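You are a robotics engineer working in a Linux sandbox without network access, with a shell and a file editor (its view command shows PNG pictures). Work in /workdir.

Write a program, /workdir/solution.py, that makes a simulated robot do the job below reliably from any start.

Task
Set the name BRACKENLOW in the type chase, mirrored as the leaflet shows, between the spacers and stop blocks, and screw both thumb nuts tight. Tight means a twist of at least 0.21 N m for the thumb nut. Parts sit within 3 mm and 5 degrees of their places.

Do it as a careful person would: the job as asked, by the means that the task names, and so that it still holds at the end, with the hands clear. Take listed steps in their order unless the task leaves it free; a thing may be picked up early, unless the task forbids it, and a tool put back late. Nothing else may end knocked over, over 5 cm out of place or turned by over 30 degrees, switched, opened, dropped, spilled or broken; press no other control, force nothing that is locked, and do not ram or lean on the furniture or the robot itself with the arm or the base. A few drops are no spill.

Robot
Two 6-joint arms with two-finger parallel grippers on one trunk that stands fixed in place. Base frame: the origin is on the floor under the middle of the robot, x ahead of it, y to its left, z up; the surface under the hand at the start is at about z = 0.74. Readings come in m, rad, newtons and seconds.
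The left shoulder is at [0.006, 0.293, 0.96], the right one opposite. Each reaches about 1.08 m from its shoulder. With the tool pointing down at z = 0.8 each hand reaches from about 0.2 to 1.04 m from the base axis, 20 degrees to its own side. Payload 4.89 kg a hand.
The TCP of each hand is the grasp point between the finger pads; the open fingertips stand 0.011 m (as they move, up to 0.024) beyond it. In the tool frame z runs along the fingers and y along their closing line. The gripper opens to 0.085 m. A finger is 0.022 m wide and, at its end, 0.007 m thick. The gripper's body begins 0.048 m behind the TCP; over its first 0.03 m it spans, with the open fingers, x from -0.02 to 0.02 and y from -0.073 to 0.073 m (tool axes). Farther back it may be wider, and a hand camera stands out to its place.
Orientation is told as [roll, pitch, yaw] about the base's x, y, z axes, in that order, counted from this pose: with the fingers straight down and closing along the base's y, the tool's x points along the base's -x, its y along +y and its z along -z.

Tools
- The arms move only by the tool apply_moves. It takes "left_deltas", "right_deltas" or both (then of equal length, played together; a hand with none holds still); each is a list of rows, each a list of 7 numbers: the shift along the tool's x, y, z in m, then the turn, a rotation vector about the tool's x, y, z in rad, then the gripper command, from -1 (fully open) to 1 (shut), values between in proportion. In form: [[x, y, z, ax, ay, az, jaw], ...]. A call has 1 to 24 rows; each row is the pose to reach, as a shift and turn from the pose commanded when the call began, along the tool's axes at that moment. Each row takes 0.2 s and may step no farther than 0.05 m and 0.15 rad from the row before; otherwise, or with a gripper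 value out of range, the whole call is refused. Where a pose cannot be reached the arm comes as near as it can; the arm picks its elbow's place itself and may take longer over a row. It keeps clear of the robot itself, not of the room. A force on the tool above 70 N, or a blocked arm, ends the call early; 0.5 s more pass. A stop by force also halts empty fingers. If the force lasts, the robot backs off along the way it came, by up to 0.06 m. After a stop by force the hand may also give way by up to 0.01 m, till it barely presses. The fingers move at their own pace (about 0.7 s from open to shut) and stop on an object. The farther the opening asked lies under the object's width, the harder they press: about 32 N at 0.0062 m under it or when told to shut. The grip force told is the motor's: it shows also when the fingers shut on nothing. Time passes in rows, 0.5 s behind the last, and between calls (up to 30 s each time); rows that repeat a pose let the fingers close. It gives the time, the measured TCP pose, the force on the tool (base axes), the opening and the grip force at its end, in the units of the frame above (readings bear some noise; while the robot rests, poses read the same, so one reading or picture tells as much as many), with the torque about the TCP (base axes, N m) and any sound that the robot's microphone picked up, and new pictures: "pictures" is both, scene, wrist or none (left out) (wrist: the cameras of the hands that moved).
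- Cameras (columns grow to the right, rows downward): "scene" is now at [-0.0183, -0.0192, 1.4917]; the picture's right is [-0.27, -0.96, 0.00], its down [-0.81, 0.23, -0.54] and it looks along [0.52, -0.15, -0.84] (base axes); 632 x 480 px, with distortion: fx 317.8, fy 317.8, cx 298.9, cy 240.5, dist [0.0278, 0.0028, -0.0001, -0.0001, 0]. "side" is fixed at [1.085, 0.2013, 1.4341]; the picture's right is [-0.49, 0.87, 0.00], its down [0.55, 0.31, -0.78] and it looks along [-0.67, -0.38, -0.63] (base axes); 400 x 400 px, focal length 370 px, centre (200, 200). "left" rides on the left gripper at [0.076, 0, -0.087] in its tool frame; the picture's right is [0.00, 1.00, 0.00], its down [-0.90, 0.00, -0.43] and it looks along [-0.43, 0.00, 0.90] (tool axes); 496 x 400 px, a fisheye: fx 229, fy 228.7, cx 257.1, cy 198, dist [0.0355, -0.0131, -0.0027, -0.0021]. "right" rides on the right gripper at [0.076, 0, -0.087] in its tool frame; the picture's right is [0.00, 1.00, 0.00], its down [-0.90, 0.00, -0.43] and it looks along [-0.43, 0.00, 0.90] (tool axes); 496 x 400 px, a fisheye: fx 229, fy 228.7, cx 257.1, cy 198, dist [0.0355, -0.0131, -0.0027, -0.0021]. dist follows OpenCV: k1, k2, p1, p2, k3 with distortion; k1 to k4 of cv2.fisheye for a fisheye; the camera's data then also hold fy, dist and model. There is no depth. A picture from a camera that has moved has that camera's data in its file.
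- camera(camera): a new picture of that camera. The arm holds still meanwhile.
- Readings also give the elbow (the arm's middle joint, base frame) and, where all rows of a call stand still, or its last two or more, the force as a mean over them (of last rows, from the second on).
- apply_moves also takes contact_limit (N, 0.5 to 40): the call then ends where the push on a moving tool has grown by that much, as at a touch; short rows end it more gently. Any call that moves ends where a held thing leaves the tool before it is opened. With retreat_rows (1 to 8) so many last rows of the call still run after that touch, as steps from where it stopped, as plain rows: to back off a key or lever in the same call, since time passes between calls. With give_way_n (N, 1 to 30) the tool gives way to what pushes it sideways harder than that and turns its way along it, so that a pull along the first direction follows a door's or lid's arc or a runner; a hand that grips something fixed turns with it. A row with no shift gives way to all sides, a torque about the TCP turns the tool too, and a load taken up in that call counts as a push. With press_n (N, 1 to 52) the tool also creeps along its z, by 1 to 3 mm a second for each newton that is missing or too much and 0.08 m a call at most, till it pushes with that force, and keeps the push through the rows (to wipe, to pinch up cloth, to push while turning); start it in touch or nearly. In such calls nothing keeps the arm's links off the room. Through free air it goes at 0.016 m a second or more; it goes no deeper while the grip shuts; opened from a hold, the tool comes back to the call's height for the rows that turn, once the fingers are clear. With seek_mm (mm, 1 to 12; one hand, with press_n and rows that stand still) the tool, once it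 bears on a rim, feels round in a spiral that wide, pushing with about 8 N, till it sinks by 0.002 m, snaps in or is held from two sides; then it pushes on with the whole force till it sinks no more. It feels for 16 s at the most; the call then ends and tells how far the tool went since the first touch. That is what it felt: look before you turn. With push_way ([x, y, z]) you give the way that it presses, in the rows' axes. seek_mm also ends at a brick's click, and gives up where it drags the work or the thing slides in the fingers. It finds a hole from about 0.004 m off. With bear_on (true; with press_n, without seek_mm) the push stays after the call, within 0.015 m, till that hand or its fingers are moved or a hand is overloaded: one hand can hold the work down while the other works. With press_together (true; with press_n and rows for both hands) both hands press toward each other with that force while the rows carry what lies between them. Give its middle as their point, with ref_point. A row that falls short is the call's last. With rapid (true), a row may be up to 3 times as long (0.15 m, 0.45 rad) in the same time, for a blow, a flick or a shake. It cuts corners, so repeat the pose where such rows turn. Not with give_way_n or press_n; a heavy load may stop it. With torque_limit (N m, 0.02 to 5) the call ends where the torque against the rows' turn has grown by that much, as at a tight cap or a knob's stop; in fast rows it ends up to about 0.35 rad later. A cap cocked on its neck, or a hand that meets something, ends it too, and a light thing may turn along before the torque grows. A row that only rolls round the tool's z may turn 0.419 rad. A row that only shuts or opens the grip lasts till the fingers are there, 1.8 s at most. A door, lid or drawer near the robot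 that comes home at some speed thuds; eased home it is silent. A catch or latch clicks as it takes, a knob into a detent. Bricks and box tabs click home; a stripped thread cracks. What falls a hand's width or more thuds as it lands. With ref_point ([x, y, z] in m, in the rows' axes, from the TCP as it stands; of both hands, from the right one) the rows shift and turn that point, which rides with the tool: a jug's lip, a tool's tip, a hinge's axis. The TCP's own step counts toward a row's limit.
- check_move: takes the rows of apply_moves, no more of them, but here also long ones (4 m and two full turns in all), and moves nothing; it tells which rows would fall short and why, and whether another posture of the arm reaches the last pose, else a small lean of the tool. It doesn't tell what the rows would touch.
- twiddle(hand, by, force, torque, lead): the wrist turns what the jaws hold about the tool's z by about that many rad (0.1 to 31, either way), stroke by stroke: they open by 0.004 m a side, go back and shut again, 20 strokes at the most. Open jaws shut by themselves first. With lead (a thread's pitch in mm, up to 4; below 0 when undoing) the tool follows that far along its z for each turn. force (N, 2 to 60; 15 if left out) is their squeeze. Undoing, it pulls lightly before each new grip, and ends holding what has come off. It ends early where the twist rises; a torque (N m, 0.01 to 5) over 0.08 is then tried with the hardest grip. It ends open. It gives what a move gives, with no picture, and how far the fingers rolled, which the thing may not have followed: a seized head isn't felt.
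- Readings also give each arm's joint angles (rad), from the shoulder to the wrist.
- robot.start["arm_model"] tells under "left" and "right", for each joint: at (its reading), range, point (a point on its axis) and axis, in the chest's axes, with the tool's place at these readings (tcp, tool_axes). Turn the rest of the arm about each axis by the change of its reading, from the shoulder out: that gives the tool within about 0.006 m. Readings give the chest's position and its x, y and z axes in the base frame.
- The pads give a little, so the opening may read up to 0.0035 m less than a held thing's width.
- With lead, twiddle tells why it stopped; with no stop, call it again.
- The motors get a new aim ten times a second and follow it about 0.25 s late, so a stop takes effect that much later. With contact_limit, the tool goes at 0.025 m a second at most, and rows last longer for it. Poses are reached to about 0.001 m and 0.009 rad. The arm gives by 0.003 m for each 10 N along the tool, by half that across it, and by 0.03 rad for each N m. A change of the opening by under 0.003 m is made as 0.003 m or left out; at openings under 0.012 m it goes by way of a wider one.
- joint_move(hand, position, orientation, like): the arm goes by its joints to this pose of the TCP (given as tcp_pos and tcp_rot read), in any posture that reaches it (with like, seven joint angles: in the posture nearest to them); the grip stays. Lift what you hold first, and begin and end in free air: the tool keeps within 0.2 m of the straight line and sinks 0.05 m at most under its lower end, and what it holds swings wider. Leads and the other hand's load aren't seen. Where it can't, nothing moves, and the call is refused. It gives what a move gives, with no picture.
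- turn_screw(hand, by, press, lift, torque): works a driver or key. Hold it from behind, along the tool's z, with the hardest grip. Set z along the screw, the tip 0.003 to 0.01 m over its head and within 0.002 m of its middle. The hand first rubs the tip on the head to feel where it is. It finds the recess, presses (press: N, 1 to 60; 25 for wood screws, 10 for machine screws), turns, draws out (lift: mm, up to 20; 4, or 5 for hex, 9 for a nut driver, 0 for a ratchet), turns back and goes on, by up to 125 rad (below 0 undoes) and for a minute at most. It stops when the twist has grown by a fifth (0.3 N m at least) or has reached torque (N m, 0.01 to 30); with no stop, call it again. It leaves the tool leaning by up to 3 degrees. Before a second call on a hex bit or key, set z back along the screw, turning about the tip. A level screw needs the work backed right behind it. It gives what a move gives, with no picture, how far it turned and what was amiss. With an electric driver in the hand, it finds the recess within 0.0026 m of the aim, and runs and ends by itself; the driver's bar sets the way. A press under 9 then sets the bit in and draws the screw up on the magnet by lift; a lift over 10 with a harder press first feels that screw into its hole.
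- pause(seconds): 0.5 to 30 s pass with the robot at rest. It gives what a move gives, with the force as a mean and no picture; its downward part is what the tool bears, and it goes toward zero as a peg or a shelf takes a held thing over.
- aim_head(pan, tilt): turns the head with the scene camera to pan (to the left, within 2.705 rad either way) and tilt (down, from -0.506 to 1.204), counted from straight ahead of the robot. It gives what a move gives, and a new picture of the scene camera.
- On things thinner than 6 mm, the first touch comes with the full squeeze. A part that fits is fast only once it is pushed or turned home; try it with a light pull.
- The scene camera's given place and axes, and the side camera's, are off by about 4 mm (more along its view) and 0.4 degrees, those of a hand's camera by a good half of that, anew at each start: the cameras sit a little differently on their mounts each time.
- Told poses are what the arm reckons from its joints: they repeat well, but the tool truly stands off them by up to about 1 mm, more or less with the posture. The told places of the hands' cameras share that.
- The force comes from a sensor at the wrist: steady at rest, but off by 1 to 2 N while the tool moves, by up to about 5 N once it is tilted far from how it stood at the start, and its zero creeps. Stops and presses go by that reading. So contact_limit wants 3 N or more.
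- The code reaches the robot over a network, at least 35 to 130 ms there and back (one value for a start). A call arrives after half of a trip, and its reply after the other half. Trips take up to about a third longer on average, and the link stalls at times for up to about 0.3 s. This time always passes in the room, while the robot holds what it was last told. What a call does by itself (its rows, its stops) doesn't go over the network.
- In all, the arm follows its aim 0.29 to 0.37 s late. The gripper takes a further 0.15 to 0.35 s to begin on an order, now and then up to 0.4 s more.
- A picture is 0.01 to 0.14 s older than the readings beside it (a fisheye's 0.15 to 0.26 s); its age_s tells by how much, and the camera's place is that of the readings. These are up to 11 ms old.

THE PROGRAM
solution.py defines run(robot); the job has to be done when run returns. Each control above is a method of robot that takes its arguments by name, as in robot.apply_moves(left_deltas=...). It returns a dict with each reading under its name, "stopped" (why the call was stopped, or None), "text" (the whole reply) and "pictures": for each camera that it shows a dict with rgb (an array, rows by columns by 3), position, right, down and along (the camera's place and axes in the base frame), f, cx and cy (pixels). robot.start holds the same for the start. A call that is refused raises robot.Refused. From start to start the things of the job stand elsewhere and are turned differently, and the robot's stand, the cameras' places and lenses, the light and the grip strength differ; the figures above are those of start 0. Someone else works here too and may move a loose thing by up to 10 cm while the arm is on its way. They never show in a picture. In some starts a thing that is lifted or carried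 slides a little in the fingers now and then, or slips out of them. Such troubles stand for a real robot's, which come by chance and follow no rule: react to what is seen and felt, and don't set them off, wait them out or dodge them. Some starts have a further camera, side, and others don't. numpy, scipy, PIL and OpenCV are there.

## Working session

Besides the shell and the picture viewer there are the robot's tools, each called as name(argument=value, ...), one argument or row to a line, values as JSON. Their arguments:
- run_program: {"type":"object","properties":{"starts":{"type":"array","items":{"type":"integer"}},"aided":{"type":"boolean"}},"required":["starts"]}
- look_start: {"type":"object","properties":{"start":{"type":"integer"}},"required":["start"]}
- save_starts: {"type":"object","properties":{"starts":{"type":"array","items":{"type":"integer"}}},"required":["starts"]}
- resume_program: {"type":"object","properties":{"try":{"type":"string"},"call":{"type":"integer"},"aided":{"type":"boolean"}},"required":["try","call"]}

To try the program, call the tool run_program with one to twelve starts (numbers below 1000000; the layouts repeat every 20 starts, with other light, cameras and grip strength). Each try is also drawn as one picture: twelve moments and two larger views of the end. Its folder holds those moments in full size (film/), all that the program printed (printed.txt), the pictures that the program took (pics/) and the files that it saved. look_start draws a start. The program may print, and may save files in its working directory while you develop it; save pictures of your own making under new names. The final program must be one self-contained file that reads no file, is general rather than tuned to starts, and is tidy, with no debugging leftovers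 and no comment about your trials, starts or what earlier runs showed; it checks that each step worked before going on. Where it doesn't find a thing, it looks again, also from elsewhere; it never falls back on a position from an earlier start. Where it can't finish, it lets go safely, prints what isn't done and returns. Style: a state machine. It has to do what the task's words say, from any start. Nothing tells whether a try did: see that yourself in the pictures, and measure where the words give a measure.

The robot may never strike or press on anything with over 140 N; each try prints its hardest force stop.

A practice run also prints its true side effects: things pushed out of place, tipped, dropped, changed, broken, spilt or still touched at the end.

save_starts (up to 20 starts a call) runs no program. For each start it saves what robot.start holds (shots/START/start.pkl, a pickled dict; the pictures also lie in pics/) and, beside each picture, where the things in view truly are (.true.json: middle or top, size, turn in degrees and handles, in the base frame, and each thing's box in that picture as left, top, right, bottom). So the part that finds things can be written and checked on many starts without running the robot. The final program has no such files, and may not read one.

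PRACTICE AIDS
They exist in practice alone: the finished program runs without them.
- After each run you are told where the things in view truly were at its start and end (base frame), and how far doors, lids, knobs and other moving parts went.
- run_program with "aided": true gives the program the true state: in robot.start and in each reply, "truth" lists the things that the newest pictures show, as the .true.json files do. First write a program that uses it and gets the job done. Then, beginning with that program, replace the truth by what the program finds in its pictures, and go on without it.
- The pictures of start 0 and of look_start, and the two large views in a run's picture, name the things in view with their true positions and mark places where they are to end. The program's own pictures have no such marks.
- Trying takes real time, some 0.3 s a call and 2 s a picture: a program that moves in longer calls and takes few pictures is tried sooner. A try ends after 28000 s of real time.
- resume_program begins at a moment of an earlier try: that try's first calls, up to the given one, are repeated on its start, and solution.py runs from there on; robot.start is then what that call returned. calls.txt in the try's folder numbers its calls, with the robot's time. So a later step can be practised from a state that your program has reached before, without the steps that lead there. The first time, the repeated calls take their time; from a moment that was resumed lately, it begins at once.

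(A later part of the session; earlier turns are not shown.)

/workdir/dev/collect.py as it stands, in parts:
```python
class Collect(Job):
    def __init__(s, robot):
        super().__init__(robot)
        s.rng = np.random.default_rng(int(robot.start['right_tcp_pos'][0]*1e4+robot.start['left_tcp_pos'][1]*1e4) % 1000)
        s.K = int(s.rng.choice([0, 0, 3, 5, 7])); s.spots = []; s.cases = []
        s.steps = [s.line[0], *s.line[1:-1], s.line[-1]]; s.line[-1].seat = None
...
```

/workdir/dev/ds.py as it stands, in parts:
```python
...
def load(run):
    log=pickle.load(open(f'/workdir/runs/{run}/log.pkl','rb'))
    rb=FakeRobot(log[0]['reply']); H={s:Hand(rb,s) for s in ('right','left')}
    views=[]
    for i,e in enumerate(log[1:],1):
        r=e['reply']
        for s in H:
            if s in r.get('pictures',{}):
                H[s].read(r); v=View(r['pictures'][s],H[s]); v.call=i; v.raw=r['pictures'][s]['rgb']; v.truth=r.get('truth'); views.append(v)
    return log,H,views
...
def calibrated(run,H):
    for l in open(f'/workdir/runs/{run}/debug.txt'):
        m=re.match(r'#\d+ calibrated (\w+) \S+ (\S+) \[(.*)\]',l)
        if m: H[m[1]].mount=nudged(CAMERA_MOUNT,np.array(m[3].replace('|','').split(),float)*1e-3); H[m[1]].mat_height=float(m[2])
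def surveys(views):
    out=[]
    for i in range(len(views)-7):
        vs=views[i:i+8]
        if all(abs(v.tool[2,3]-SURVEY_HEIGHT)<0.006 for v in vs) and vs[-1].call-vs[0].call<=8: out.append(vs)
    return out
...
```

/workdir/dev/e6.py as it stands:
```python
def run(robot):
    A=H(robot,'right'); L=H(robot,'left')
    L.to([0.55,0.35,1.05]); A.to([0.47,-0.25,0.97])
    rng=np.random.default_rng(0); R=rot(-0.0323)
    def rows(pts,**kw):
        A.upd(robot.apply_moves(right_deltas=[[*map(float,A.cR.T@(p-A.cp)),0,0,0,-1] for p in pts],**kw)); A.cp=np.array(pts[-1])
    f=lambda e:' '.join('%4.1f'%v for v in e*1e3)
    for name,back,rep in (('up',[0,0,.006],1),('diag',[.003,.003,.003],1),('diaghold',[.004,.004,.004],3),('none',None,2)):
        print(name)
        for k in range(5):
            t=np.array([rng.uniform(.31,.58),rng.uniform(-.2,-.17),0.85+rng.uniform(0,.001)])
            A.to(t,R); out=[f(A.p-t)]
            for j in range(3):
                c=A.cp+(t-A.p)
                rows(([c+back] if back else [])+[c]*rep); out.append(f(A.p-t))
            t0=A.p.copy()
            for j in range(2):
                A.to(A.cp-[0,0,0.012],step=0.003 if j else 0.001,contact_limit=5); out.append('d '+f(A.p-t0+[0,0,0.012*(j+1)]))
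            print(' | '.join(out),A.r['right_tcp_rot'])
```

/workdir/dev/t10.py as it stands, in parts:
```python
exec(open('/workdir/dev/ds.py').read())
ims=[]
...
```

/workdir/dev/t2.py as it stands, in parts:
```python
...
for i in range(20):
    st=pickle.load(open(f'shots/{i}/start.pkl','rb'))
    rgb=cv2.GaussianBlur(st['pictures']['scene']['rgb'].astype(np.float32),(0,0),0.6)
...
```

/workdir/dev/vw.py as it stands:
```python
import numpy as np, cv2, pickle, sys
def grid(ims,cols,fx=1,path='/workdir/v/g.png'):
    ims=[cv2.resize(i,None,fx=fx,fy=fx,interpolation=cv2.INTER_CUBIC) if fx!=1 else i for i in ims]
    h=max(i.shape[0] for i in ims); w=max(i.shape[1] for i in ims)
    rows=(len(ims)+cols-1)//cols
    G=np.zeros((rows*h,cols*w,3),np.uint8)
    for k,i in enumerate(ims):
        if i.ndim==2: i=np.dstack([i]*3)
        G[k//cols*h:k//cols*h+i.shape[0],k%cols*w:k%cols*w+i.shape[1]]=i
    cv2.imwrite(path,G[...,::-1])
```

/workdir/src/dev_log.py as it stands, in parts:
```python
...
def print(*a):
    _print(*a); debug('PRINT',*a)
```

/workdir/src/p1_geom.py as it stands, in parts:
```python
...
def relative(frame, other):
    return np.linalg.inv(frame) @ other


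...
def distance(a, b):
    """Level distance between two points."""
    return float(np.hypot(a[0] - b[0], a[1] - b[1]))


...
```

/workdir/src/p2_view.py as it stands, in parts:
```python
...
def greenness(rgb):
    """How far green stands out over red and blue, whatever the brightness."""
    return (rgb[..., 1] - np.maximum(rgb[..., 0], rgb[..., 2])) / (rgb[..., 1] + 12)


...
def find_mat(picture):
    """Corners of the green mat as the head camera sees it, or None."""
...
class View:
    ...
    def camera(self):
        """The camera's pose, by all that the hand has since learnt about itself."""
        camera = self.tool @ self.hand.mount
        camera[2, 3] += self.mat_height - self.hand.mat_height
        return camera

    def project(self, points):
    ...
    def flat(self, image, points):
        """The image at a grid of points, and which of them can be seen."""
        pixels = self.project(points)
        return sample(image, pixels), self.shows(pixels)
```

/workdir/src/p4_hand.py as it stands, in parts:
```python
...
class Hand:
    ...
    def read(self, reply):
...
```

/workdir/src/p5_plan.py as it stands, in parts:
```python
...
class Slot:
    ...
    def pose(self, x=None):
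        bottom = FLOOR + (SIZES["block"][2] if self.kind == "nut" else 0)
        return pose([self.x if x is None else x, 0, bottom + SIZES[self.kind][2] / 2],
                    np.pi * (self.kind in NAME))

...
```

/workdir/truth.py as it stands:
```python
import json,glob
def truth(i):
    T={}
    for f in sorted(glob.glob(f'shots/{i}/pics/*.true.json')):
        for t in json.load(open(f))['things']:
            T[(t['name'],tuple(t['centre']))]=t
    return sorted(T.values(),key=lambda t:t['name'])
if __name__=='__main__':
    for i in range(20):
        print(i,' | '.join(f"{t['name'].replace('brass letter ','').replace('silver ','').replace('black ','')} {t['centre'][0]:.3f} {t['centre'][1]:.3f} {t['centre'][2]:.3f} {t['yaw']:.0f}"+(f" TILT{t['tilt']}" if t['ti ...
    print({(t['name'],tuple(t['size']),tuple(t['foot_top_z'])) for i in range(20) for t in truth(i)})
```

View /workdir/v/g.png

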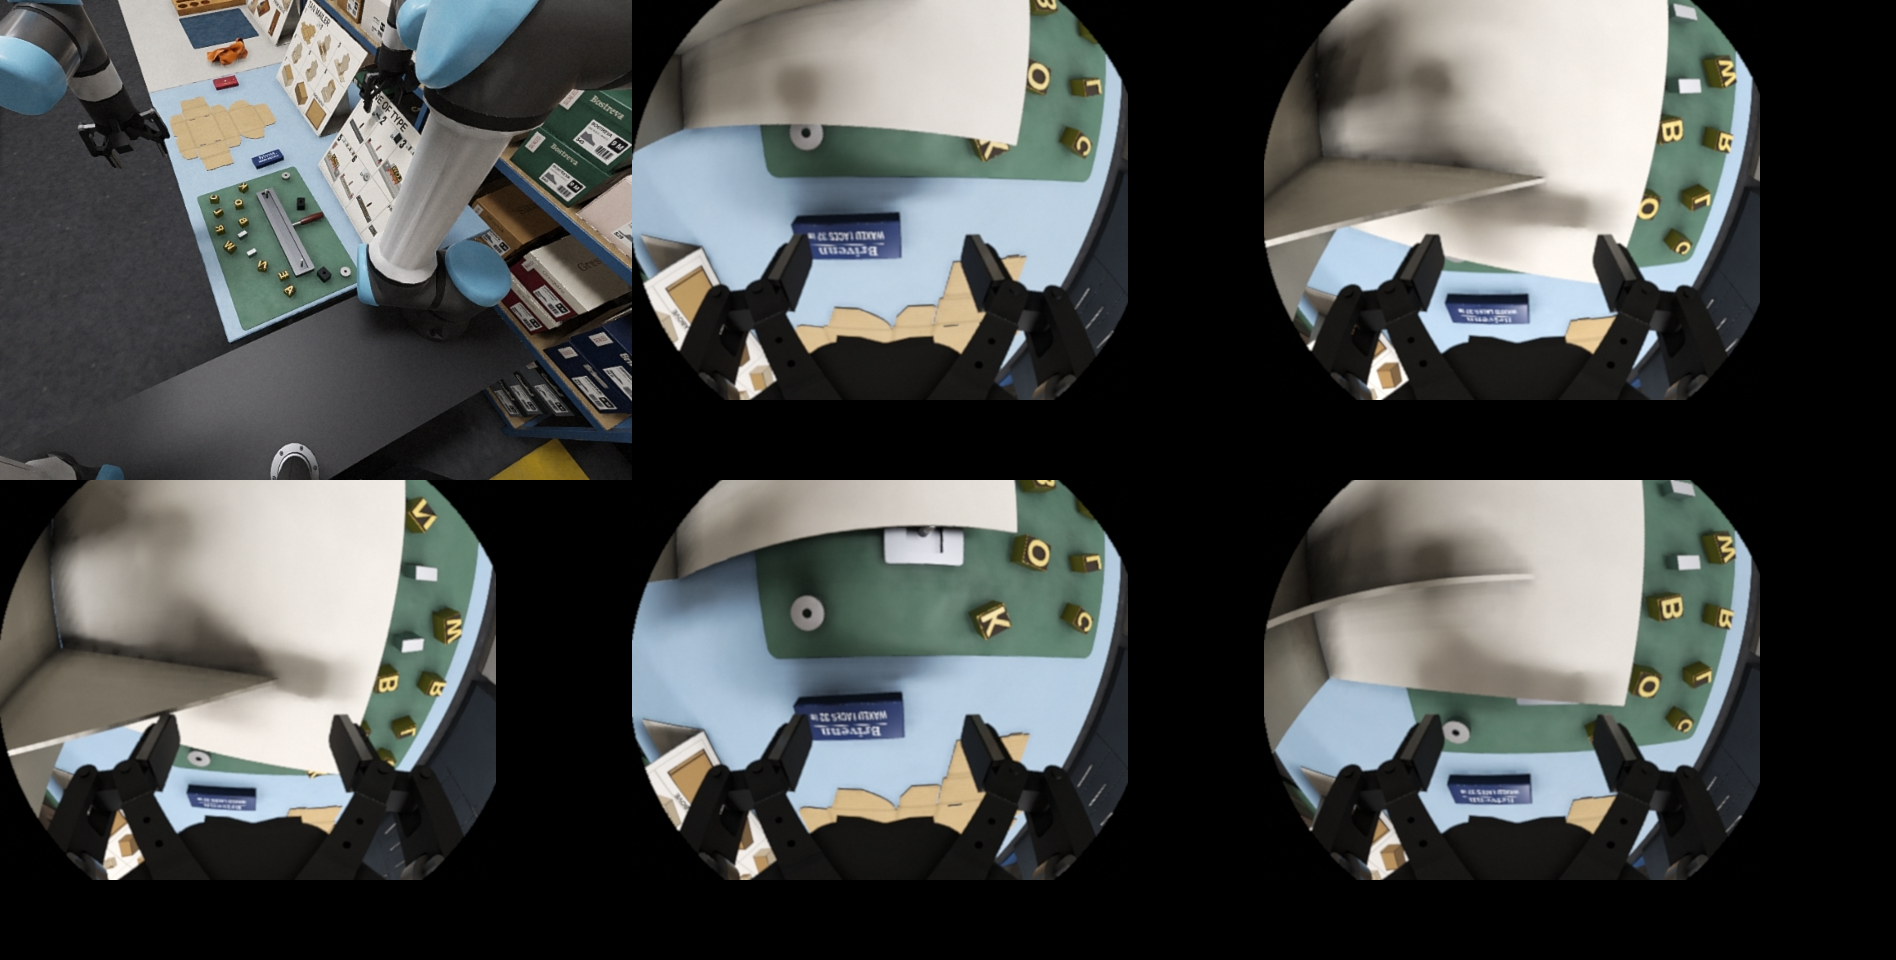

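```bash
cd /workdir && python - <<'E'
exec(open('/workdir/dev/ds.py').read())
ims=[]
for i in range(20):
    s=pickle.load(open(f'shots/{i}/start.pkl','rb'))
    print(i,s['right_tcp_pos'],s['right_tcp_rot'],s['left_tcp_pos'],np.round(find_mat(s['pictures']['scene']).min(0),3),np.round(find_mat(s['pictures']['scene']).max(0),3),list(s['pictures']))
    im=s['pictures']['scene']['rgb'][:400,120:620].copy(); cv2.putText(im,str(i),(5,25),0,0.9,(255,255,0),2); ims.append(im)
grid(ims,4)
E
```

```text
0 [0.4713, -0.3792, 0.9879] [0.0, 0.0, 0.0] [0.6462, 0.027, 1.0112] [ 0.214 -0.332] [0.682 0.008] ['scene', 'right', 'left', 'side']
1 [0.6434, -0.4636, 1.0615] [0.0, -0.002, 0.0] [0.6434, 0.0669, 1.009] [ 0.214 -0.328] [0.678 0.008] ['scene', 'right', 'left', 'side']
2 [0.6207, -0.4486, 1.0226] [0.0, -0.002, 0.0] [0.5546, 0.081, 1.0278] [ 0.21  -0.336] [ 0.674 -0.   ] ['scene', 'right', 'left', 'side']
3 [0.4077, -0.4962, 1.0262] [-0.003, -0.003, 0.001] [0.5583, -0.0485, 1.0795] [ 0.218 -0.428] [ 0.686 -0.088] ['scene', 'right', 'left', 'side']
4 [0.5046, -0.4839, 1.0881] [0.0, 0.0, 0.0] [0.5605, -0.002, 1.0668] [ 0.206 -0.328] [0.666 0.008] ['scene', 'right', 'left', 'side']
5 [0.4972, -0.4959, 1.0507] [0.002, -0.002, 0.0] [0.559, 0.0363, 1.0672] [ 0.212 -0.333] [0.681 0.009] ['scene', 'right', 'left', 'side']
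6 [0.5678, -0.5112, 1.0579] [0.0, 0.0, 0.002] [0.5585, 0.0427, 1.0306] [ 0.226 -0.388] [ 0.698 -0.044] ['scene', 'right', 'left', 'side']
7 [0.4451, -0.3403, 0.9825] [0.0, 0.0, 0.0] [0.6205, 0.1212, 0.9964] [ 0.21  -0.332] [0.674 0.008] ['scene', 'right', 'left', 'side']
8 [0.4872, -0.4816, 0.9947] [0.002, 0.002, 0.0] [0.5593, 0.0327, 1.0384] [ 0.102 -0.432] [ 0.67  -0.092] ['scene', 'right', 'left', 'side']
9 [0.5301, -0.3746, 1.081] [-0.003, -0.002, 0.002] [0.6561, 0.0892, 1.0141] [ 0.214 -0.344] [0.694 0.012] ['scene', 'right', 'left', 'side']
10 [0.4735, -0.4414, 1.0352] [0.002, 0.0, -0.002] [0.6211, 0.0848, 1.0248] [ 0.222 -0.34 ] [0.686 0.   ] ['scene', 'right', 'left', 'side']
11 [0.5637, -0.3978, 0.9995] [-0.002, 0.002, 0.0] [0.5572, 0.0613, 1.0397] [ 0.222 -0.336] [0.69 0.  ] ['scene', 'right', 'left', 'side']
12 [0.5032, -0.4615, 0.9946] [0.0, -0.002, 0.0] [0.5548, 0.0778, 1.0669] [ 0.21  -0.332] [0.682 0.016] ['scene', 'right', 'left', 'side']
13 [0.505, -0.3834, 1.0526] [-0.003, 0.0, 0.002] [0.5602, 0.0064, 1.0444] [ 0.095 -0.363] [0.685 0.01 ] ['scene', 'right', 'left', 'side']
14 [0.5827, -0.4571, 1.087] [0.002, 0.0, 0.0] [0.5522, 0.0961, 1.0109] [ 0.226 -0.328] [0.698 0.012] ['scene', 'right', 'left', 'side']
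15 [0.5621, -0.545, 0.9909] [0.0, -0.002, 0.002] [0.5559, 0.0735, 1.038] [ 0.218 -0.32 ] [0.682 0.02 ] ['scene', 'right', 'left', 'side']
16 [0.5148, -0.4232, 1.0401] [0.0, 0.0, 0.002] [0.5962, 0.1077, 1.0222] [ 0.222 -0.344] [0.69 0.  ] ['scene', 'right', 'left', 'side']
17 [0.5446, -0.4644, 1.0459] [0.0, 0.0, 0.0] [0.5568, 0.0626, 1.0659] [ 0.222 -0.336] [0.686 0.004] ['scene', 'right', 'left', 'side']
18 [0.5394, -0.4187, 1.0764] [0.0, -0.001, 0.0] [0.5551, 0.0759, 1.0439] [ 0.102 -0.36 ] [0.678 0.016] ['scene', 'right', 'left', 'side']
19 [0.5639, -0.5116, 1.048] [0.0, 0.0, 0.0] [0.553, 0.0889, 1.0886] [ 0.21  -0.332] [0.674 0.008] ['scene', 'right', 'left', 'side']
```

View /workdir/v/g.png

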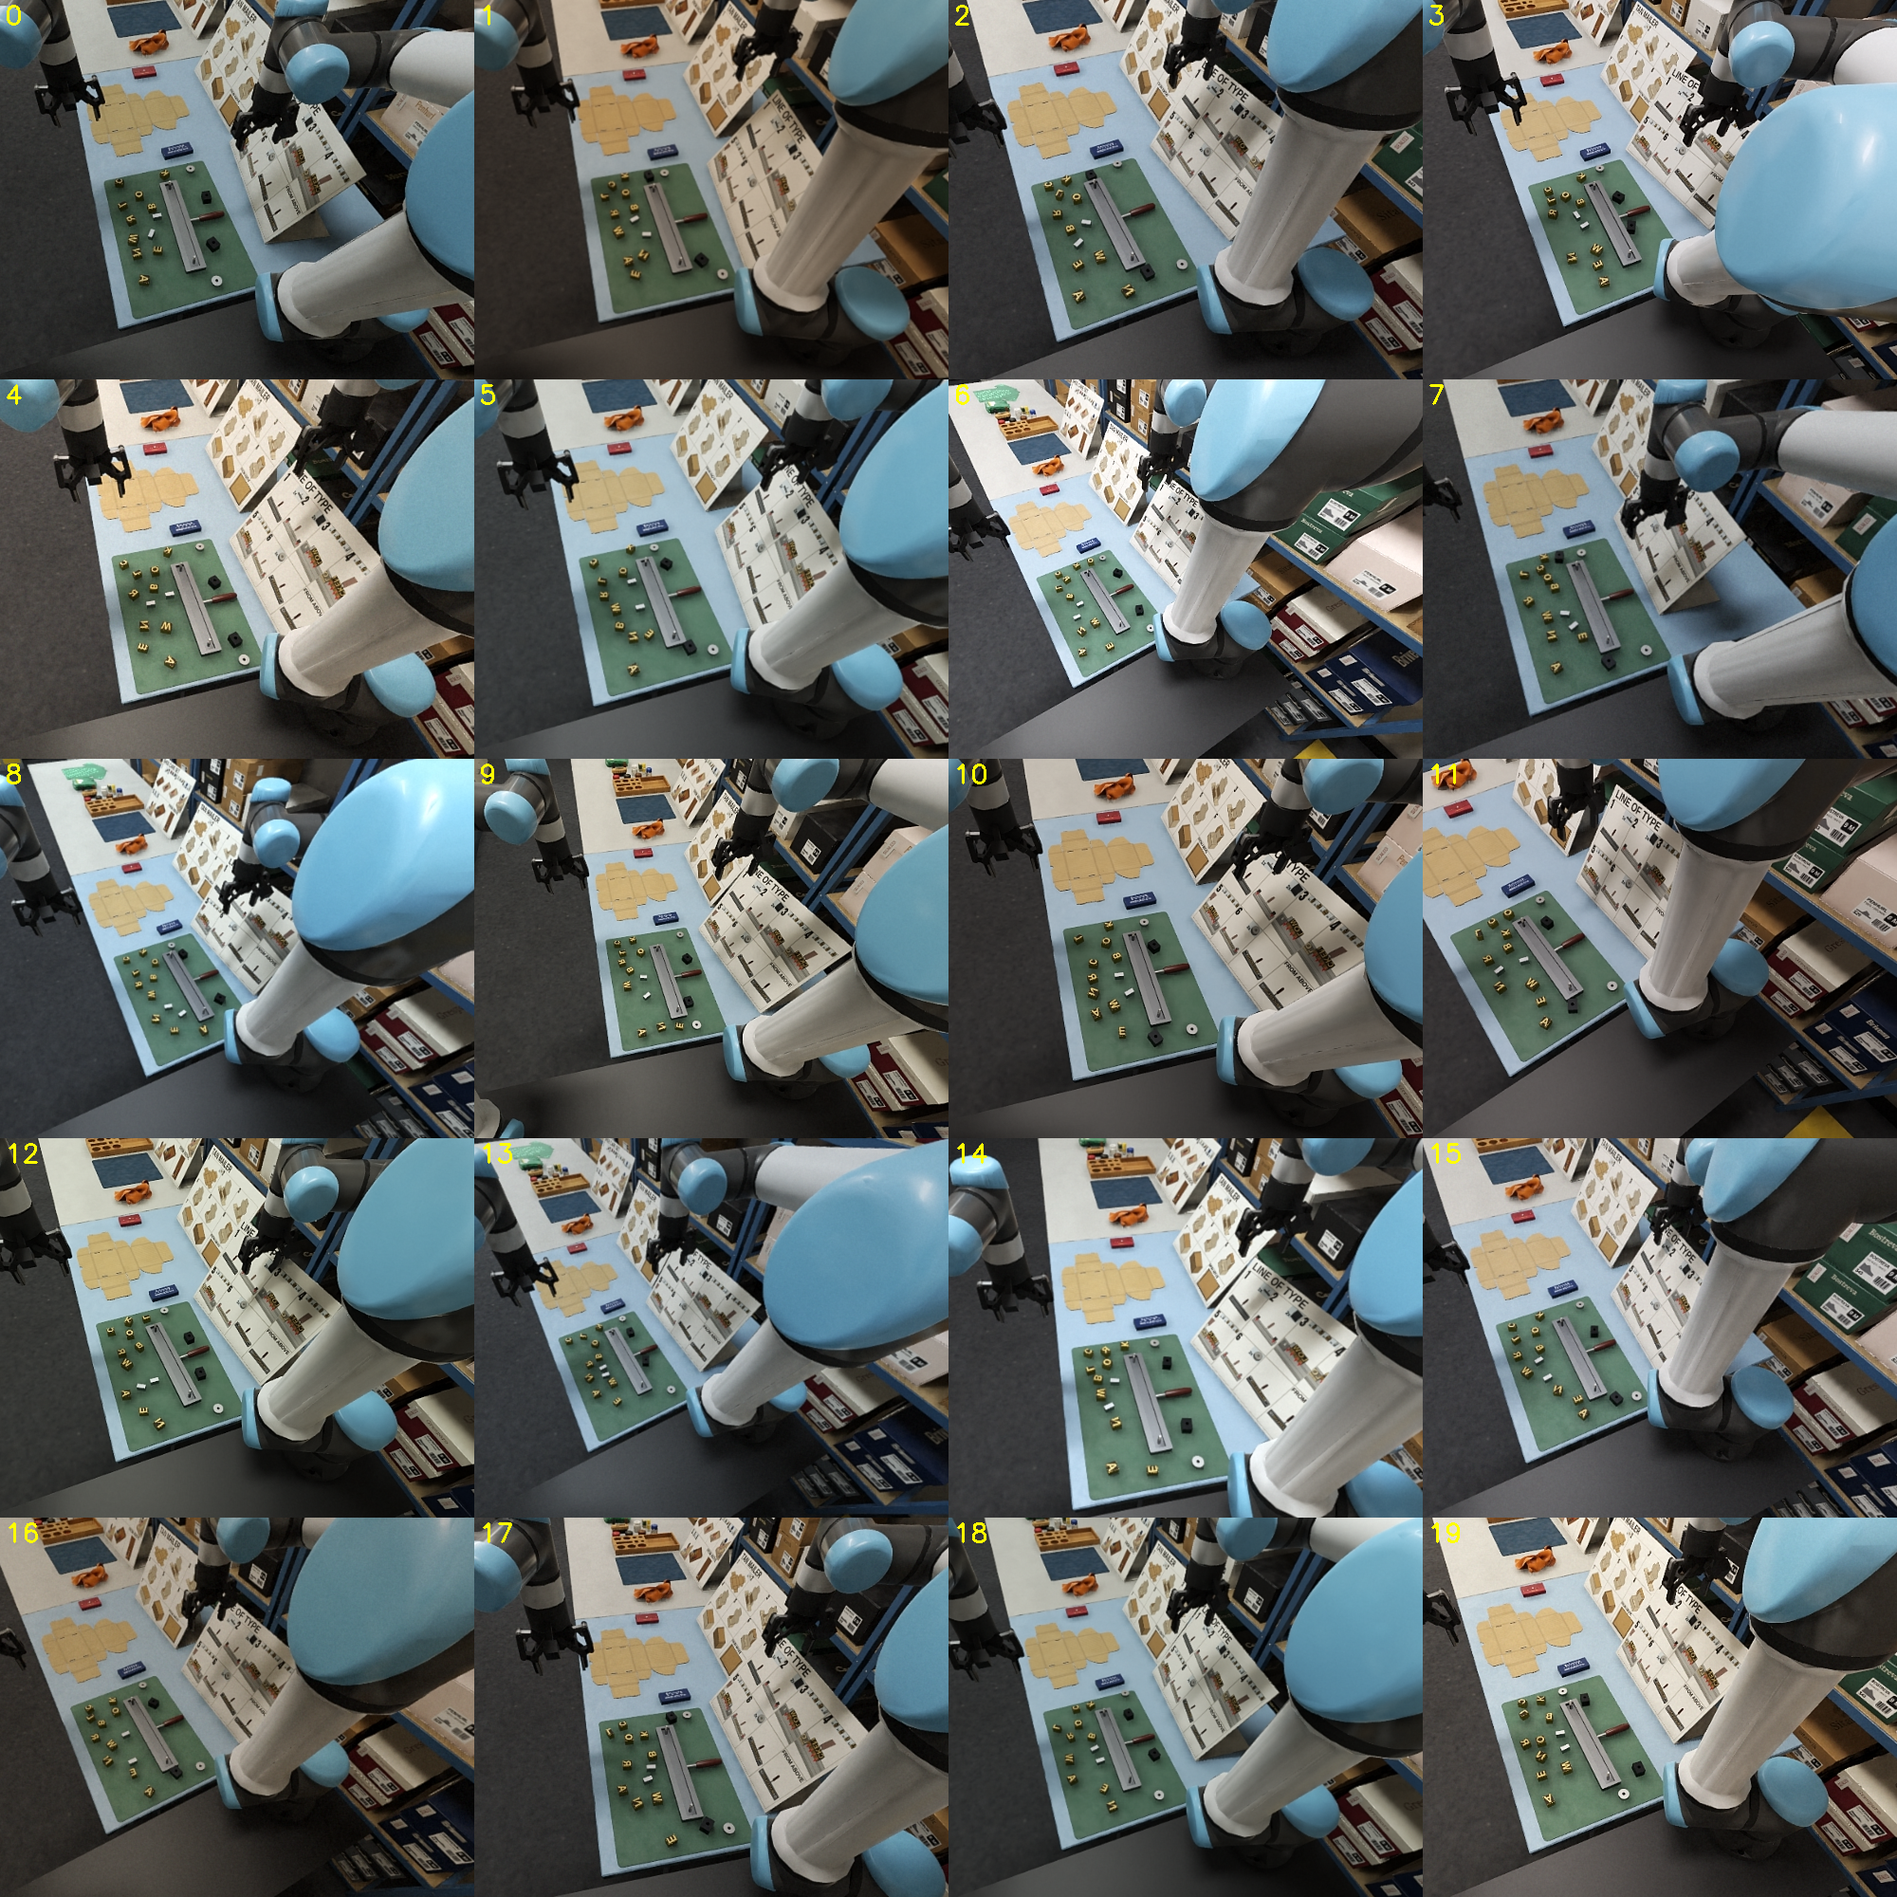

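View /workdir/runs/014_start15/film.png

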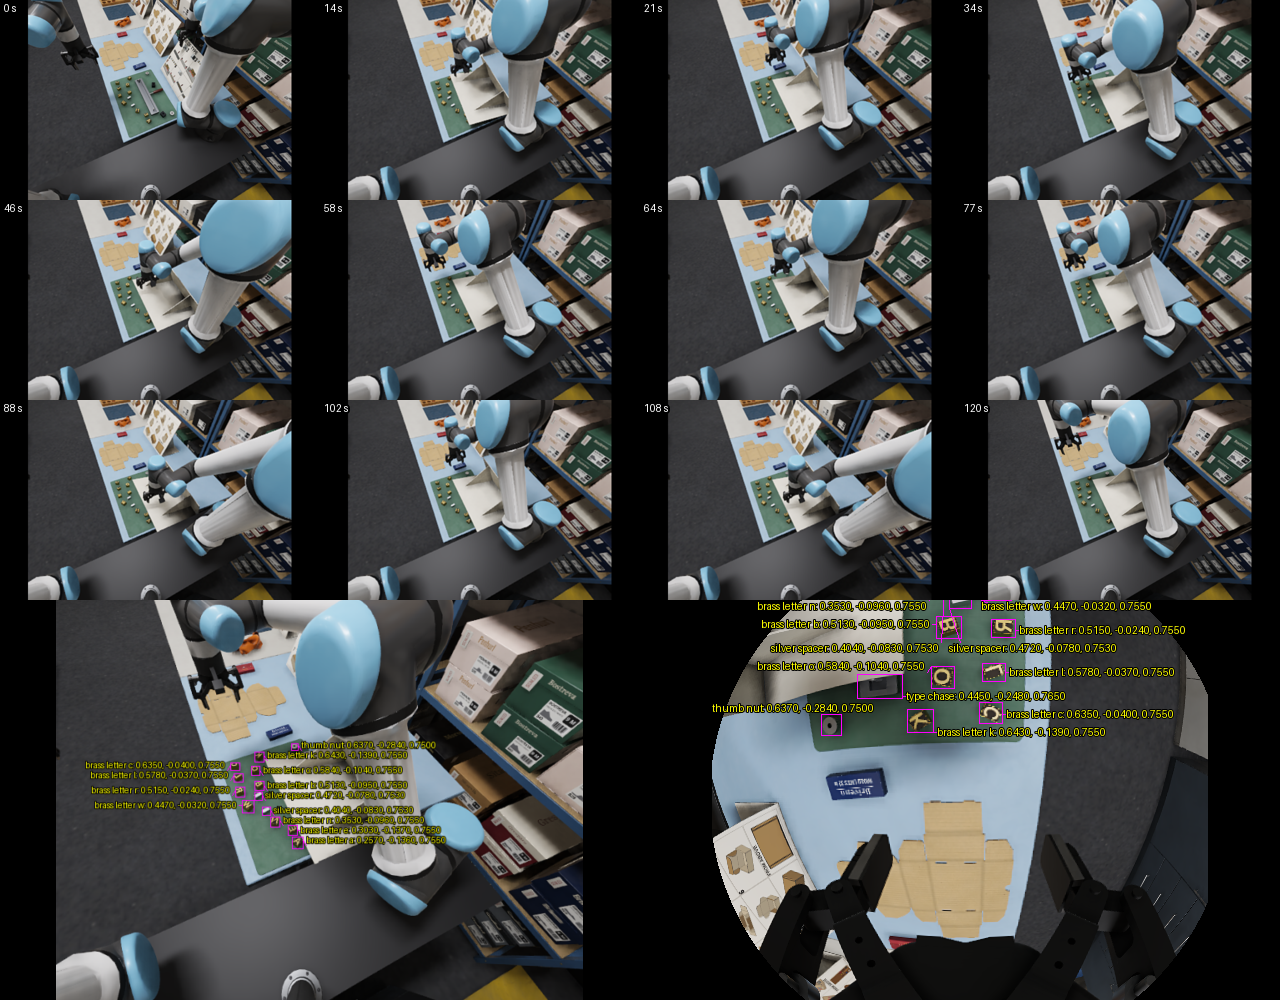

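```bash
cd /workdir
python - <<'E'
exec(open('/workdir/dev/ds.py').read())
ims=[]
for i in (15,0,3,7):
    s=pickle.load(open(f'shots/{i}/start.pkl','rb'))
    for c in ('scene','side'):
        im=s['pictures'][c]['rgb']; im=im[:320,280:600] if c=='scene' else im[:320,:320]
        im=cv2.resize(im,None,fx=1.5,fy=1.5,interpolation=cv2.INTER_CUBIC); ims.append(im)
grid(ims,4)
E
```

```text
(no output)
```

View /workdir/v/g.png

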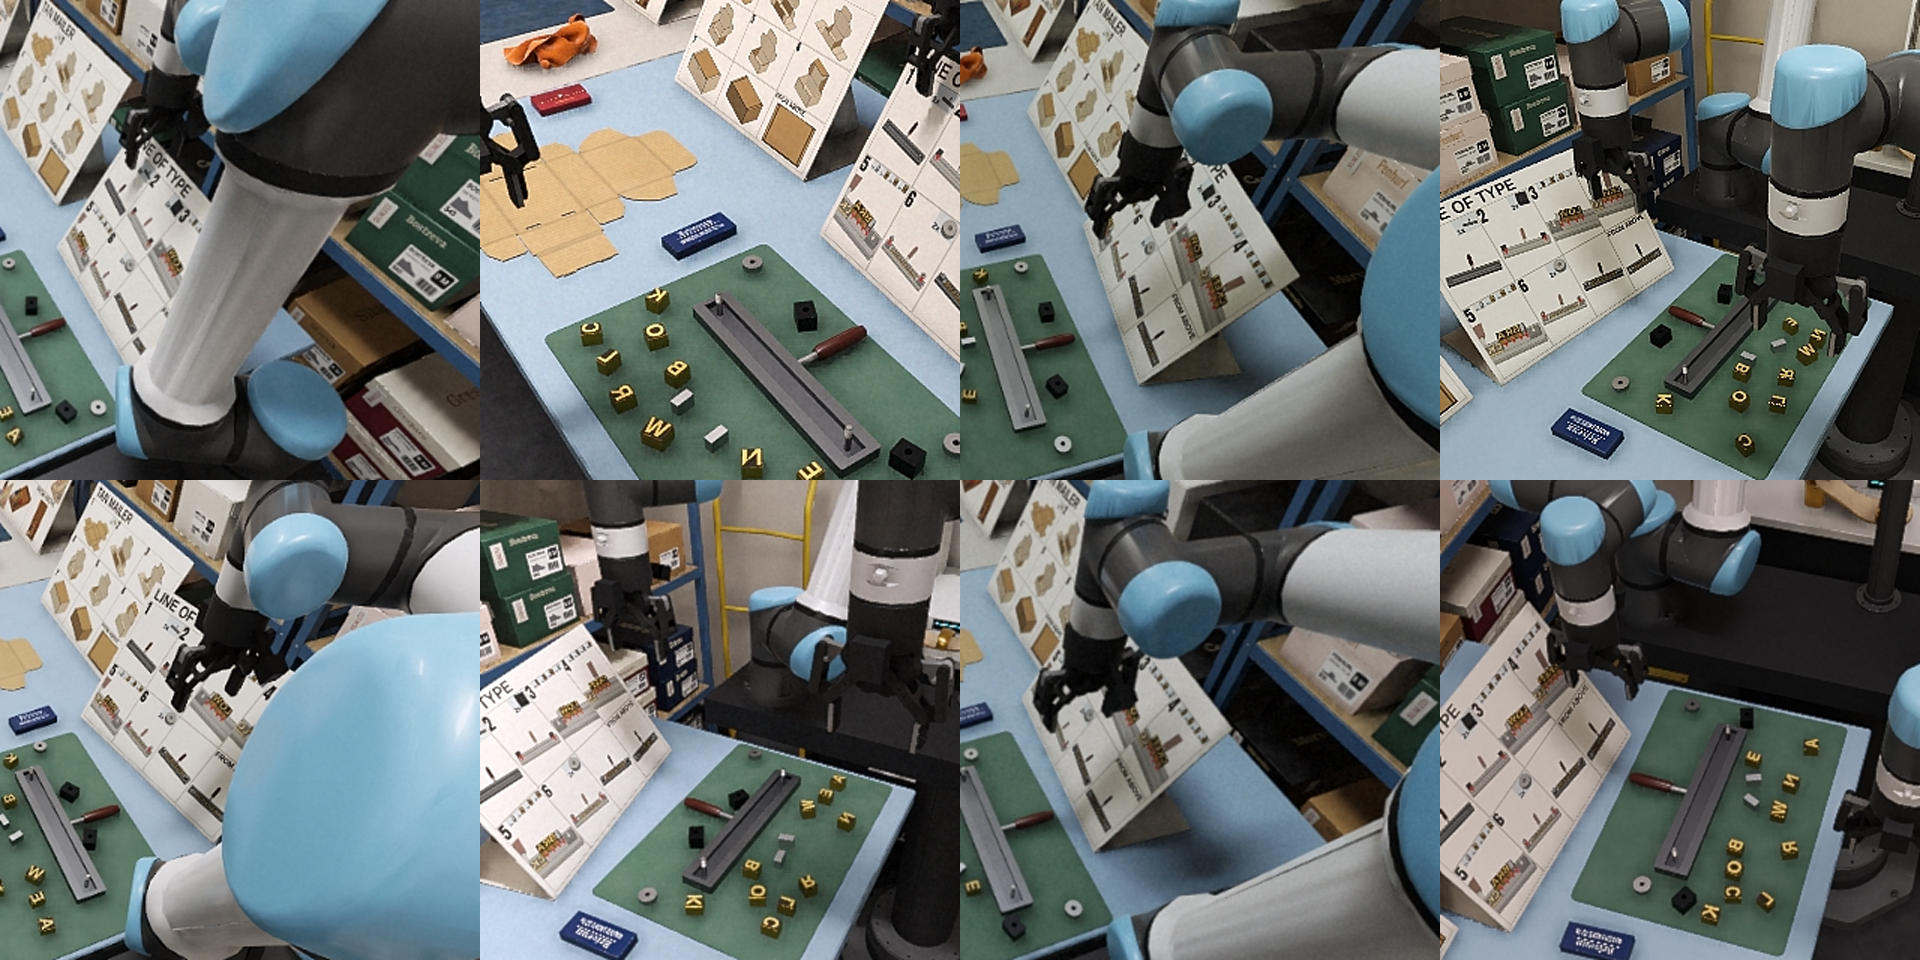

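```bash
cd /workdir && python - <<'E'
exec(open('/workdir/dev/ds.py').read())
def ray(p,u,v):
    d=np.array([(u-p['cx'])/p['f'],(v-p['cy'])/p['f'],1.0]); 
    if 'dist' in p:
        r2=d[0]**2+d[1]**2; d[:2]/=1+p['dist'][0]*r2+p['dist'][1]*r2*r2
    d=np.array([p['right'],p['down'],p['along']]).T@d; return np.array(p['position']),d/np.linalg.norm(d)
def tri(rs):
    A=sum(np.eye(3)-np.outer(d,d) for o,d in rs); b=sum((np.eye(3)-np.outer(d,d))@o for o,d in rs); return np.linalg.solve(A,b).round(3)
s=pickle.load(open('shots/7/start.pkl','rb'))['pictures']
for a,b in (((460,166.7),(58.7,82)),((368.7,248),(126.7,170)),((322,150),(40,301))):
    print(tri([ray(s['scene'],*a),ray(s['side'],*b)]))
# foot line of the stand from survey views, all runs
for run in sorted(glob.glob('runs/013_*'))+sorted(glob.glob('runs/014_*'))+sorted(glob.glob('runs/009_*')):
    run=run[5:]
    try: log,H,views=load(run)
    except Exception as e: continue
    sv=surveys(views)
    if not sv: continue
    mat=find_mat(log[0]['reply']['pictures']['scene'])
    out=[]
    for v in sv[0][:4]:
        x=v.camera[0,3]; ys=np.arange(mat[:,1].min()+0.03,mat[:,1].min()-0.13,-0.001)
        pts=np.c_[np.full(len(ys),x),ys,np.zeros(len(ys))][None]
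        c=v.flat(v.rgb,pts)[0][0]; g=greenness(c)>0.08; blue=np.log(c[:,2]+10)-np.log(c[:,0]+10)>0.12
        e=np.where(blue&~g)[0]
        if len(e): 
            k=e[0]; rest=np.where(~blue[k+5:])[0]; out.append(int(rest[0]+5) if len(rest) else 999)
        else: out.append(-1)
    print(run,out)
E
```

```text
[ 0.323 -0.515  0.999]
[ 0.338 -0.364  0.736]
[ 0.757 -0.411  0.724]
013_start1 [59, 51, 42, 32]
013_start10 [74, 93, 112, 132]
013_start11 [99, 101, 102, 103]
013_start12 [35, 51, 67, 999]
013_start14 [32, 61, 92, 123]
013_start2 [84, 101, 117, 999]
013_start4 [57, 61, 65, 70]
013_start5 [123, 108, 91, 76]
013_start6 [105, 107, 110, 113]
013_start7 [49, 40, 31, 999]
013_start8 [29, 40, 999, 999]
013_start9 [51, 74, 98, 122]
014_start0 [105, 87, 70, 999]
014_start10 [73, 93, 112, 132]
014_start11 [99, 101, 102, 103]
014_start13 [72, 77, 81, 5]
014_start15 [999, -1, -1, -1]
014_start16 [99, 101, 103, 106]
014_start17 [41, 45, 50, 999]
014_start3 [55, 77, 100, 999]
014_start6 [105, 108, 110, 113]
014_start8 [28, 41, 999, 999]
009_start1 [59, 51, 43, 34]
009_start13 [73, 76, 79, 82]
009_start17 [41, 45, 50, 54]
009_start3 [56, 78, 98, 999]
009_start6 [105, 108, 110, 114]
009_start8 [30, 40, 50, 999]
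```

```bash
cd /workdir
cat > dev/cases.py <<'E'
exec(open('/workdir/dev/ds.py').read())
def truth_kind(n):
    return n[-1].upper() if 'letter' in n else 'block' if 'block' in n else 'spacer' if 'spacer' in n else 'nut' if 'nut' in n else None
def all_cases(pattern='014_*'):
    out=[]
    for f in sorted(glob.glob(f'/workdir/runs/{pattern}/cases.pkl')):
        run=f.split('/')[-2]; log,H,views=load(run); calibrated(run,H)
        for k,c in enumerate(pickle.load(open(f,'rb'))):
            c['views']=[v for v in views if c['calls'][0]<=v.call<c['calls'][1]]; c['name']=f'{run[4:]}.{k}'
            T={}
            for v in c['views']:
                for t in v.truth or []:
                    if truth_kind(t['name']): T[(t['name'],tuple(np.round(t['centre'],2)))]=t
            c['all']=[(truth_kind(t['name']),np.array(t['centre'])-[0,0,0.743],t) for t in T.values()]
            known=[(kk,p) for kk,p in c['known']]
            cand=[(p,t) for kk,p,t in c['all'] if kk==c['kind'] and not any(k2==kk and distance(p,q[:3,3])<0.006 for k2,q in known)]
            c['truth']=min(cand,key=lambda a:distance(a[0],c['spot'])) if cand else None
            out.append(c)
    return out
E
python - <<'E'
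exec(open('/workdir/dev/cases.py').read())
C=all_cases(); ims=[]
for i,c in enumerate(C):
    if not c['truth']: print(i,c['name'],c['kind'],'no truth'); continue
    p,t=c['truth']; rel=relative(c['chase'],pose(p))[:3,3]*1e3
    print(i,c['name'],c['kind'],'moved',round(distance(p,c['spot'])*1e3),'chase xy',rel[:2].round(),'z',round(p[2]*1e3),'tilt',t['tilt'],np.round((np.array(t['foot_top_z'])-0.743)*1e3))
    v=c['views'][-1]; u=v.project(p); x,y=np.int32(np.clip(u,45,[450,354]))
    im=cv2.resize(v.raw[y-45:y+45,x-45:x+45],None,fx=2,fy=2,interpolation=cv2.INTER_CUBIC); cv2.putText(im,f'{i} {c["kind"]}',(2,14),0,0.5,(255,255,255),1); ims.append(im)
grid(ims,10)
E
```

```text
0 start0.0 E moved 90 chase xy [97. 84.] z 13 tilt 48 [-1. 27.]
1 start0.1 C moved 38 chase xy [-60.   4.] z 22 tilt 46 [ 7. 37.]
2 start0.2 A moved 61 chase xy [11. 92.] z 13 tilt 90 [ 0. 25.]
3 start0.3 N moved 49 chase xy [-48.  81.] z 13 tilt 90 [ 0. 25.]
4 start0.4 K moved 8 chase xy [105. 132.] z 12 tilt 0 [ 0. 23.]
5 start0.5 R moved 66 chase xy [-185.  128.] z 10 tilt 90 [ 0. 20.]
6 start0.6 block moved 11 chase xy [  4. 121.] z 13 tilt 90 [ 0. 25.]
7 start10.0 R moved 6 chase xy [99. -1.] z 25 tilt 96 [ 8. 42.]
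8 start10.1 E moved 13 chase xy [-97.   0.] z 20 tilt 0 [ 8. 31.]
9 start10.2 nut moved 1 chase xy [32. 19.] z 25 tilt 0 [18. 33.]
10 start10.3 N moved 88 chase xy [ 44. 105.] z 12 tilt 0 [ 0. 23.]
11 start10.4 block no truth
12 start10.5 K no truth
13 start10.6 O no truth
14 start11.0 nut moved 53 chase xy [144. -75.] z 7 tilt 0 [ 0. 15.]
15 start11.1 N moved 1 chase xy [-92. -21.] z 30 tilt 0 [18. 41.]
16 start11.2 K moved 1 chase xy [ 30. -15.] z 30 tilt 0 [18. 41.]
17 start11.3 B moved 20 chase xy [-29. -48.] z 13 tilt 90 [ 0. 25.]
18 start11.4 L moved 26 chase xy [-98.  48.] z 8 tilt 90 [ 0. 16.]
19 start11.5 spacer moved 1 chase xy [16. 75.] z 10 tilt 0 [ 0. 19.]
20 start11.6 R moved 28 chase xy [164. 107.] z 13 tilt 90 [ 0. 25.]
21 start13.0 K moved 1 chase xy [98. 17.] z 30 tilt 0 [18. 41.]
22 start13.1 C moved 42 chase xy [-75.  63.] z 12 tilt 180 [ 0. 23.]
23 start13.2 nut moved 1 chase xy [ 34. -20.] z 25 tilt 0 [18. 33.]
24 start13.3 spacer moved 17 chase xy [-28.  43.] z 6 tilt 90 [ 0. 12.]
25 start13.4 L moved 30 chase xy [-125.  175.] z 8 tilt 90 [ 0. 16.]
26 start13.5 block moved 37 chase xy [ 97. 128.] z 16 tilt 90 [ 0. 32.]
27 start13.6 spacer moved 29 chase xy [-14. 130.] z 13 tilt 90 [ 0. 25.]
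28 start16.0 B moved 43 chase xy [103.  75.] z 12 tilt 0 [ 0. 23.]
29 start16.1 K moved 86 chase xy [-110.   77.] z 12 tilt 0 [ 0. 23.]
30 start16.2 nut moved 2 chase xy [29. -0.] z 39 tilt 0 [31. 46.]
31 start16.3 spacer moved 19 chase xy [-17.  47.] z 13 tilt 90 [ 0. 25.]
32 start16.4 A moved 56 chase xy [215. 121.] z 12 tilt 180 [ 0. 23.]
33 start16.5 block moved 42 chase xy [16. 81.] z 16 tilt 90 [ 0. 32.]
34 start16.6 R moved 1 chase xy [-17. 139.] z 12 tilt 0 [ 0. 23.]
35 start17.0 K moved 35 chase xy [103. -58.] z 13 tilt 90 [ 0. 25.]
36 start17.1 nut moved 13 chase xy [-117.   -2.] z 23 tilt 103 [ 6. 40.]
37 start17.2 B moved 22 chase xy [59.  2.] z 41 tilt 90 [31. 50.]
38 start17.3 spacer moved 23 chase xy [-21.   2.] z 19 tilt 90 [ 8. 30.]
39 start17.4 A no truth
40 start17.5 C no truth
41 start17.6 block no truth
42 start3.0 O moved 67 chase xy [106. -59.] z 13 tilt 90 [ 0. 25.]
43 start3.1 W moved 3 chase xy [-107.   18.] z 30 tilt 0 [18. 41.]
44 start3.2 L moved 26 chase xy [15.  1.] z 23 tilt 143 [ 7. 40.]
45 start3.3 R moved 87 chase xy [-31. -79.] z 13 tilt 90 [ 0. 25.]
46 start3.4 spacer moved 20 chase xy [ 55. 120.] z 6 tilt 90 [ 0. 12.]
47 start3.5 K moved 53 chase xy [194.  77.] z 12 tilt 0 [ 0. 23.]
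48 start3.6 C moved 61 chase xy [113.  65.] z 13 tilt 90 [ 0. 25.]
49 start6.0 spacer moved 21 chase xy [71.  1.] z 14 tilt 90 [ 8. 20.]
50 start6.1 C moved 16 chase xy [-112.    0.] z 24 tilt 37 [ 7. 41.]
51 start6.2 L moved 35 chase xy [-6. -4.] z 22 tilt 104 [ 7. 36.]
52 start6.3 A moved 14 chase xy [-24.  -2.] z 24 tilt 141 [ 7. 40.]
53 start6.4 B moved 18 chase xy [129. 100.] z 13 tilt 90 [ 0. 25.]
54 start6.5 E moved 1 chase xy [-26.  99.] z 12 tilt 0 [ 0. 23.]
55 start6.6 block moved 1 chase xy [-135.  138.] z 12 tilt 0 [ 0. 24.]
56 start8.0 C moved 106 chase xy [  55. -122.] z 12 tilt 0 [ 0. 23.]
57 start8.1 N moved 61 chase xy [-134.   48.] z 11 tilt 90 [ 0. 23.]
58 start8.2 spacer moved 16 chase xy [-94.  72.] z 6 tilt 90 [ 0. 12.]
59 start8.3 L moved 41 chase xy [-66.  65.] z 8 tilt 90 [ 0. 16.]
60 start8.4 O moved 29 chase xy [-135.   98.] z 13 tilt 90 [ 0. 25.]
61 start8.5 R moved 65 chase xy [ -7. 152.] z 12 tilt 0 [ 0. 23.]
62 start8.6 B moved 68 chase xy [-108.  146.] z 9 tilt 90 [ 0. 19.]
```

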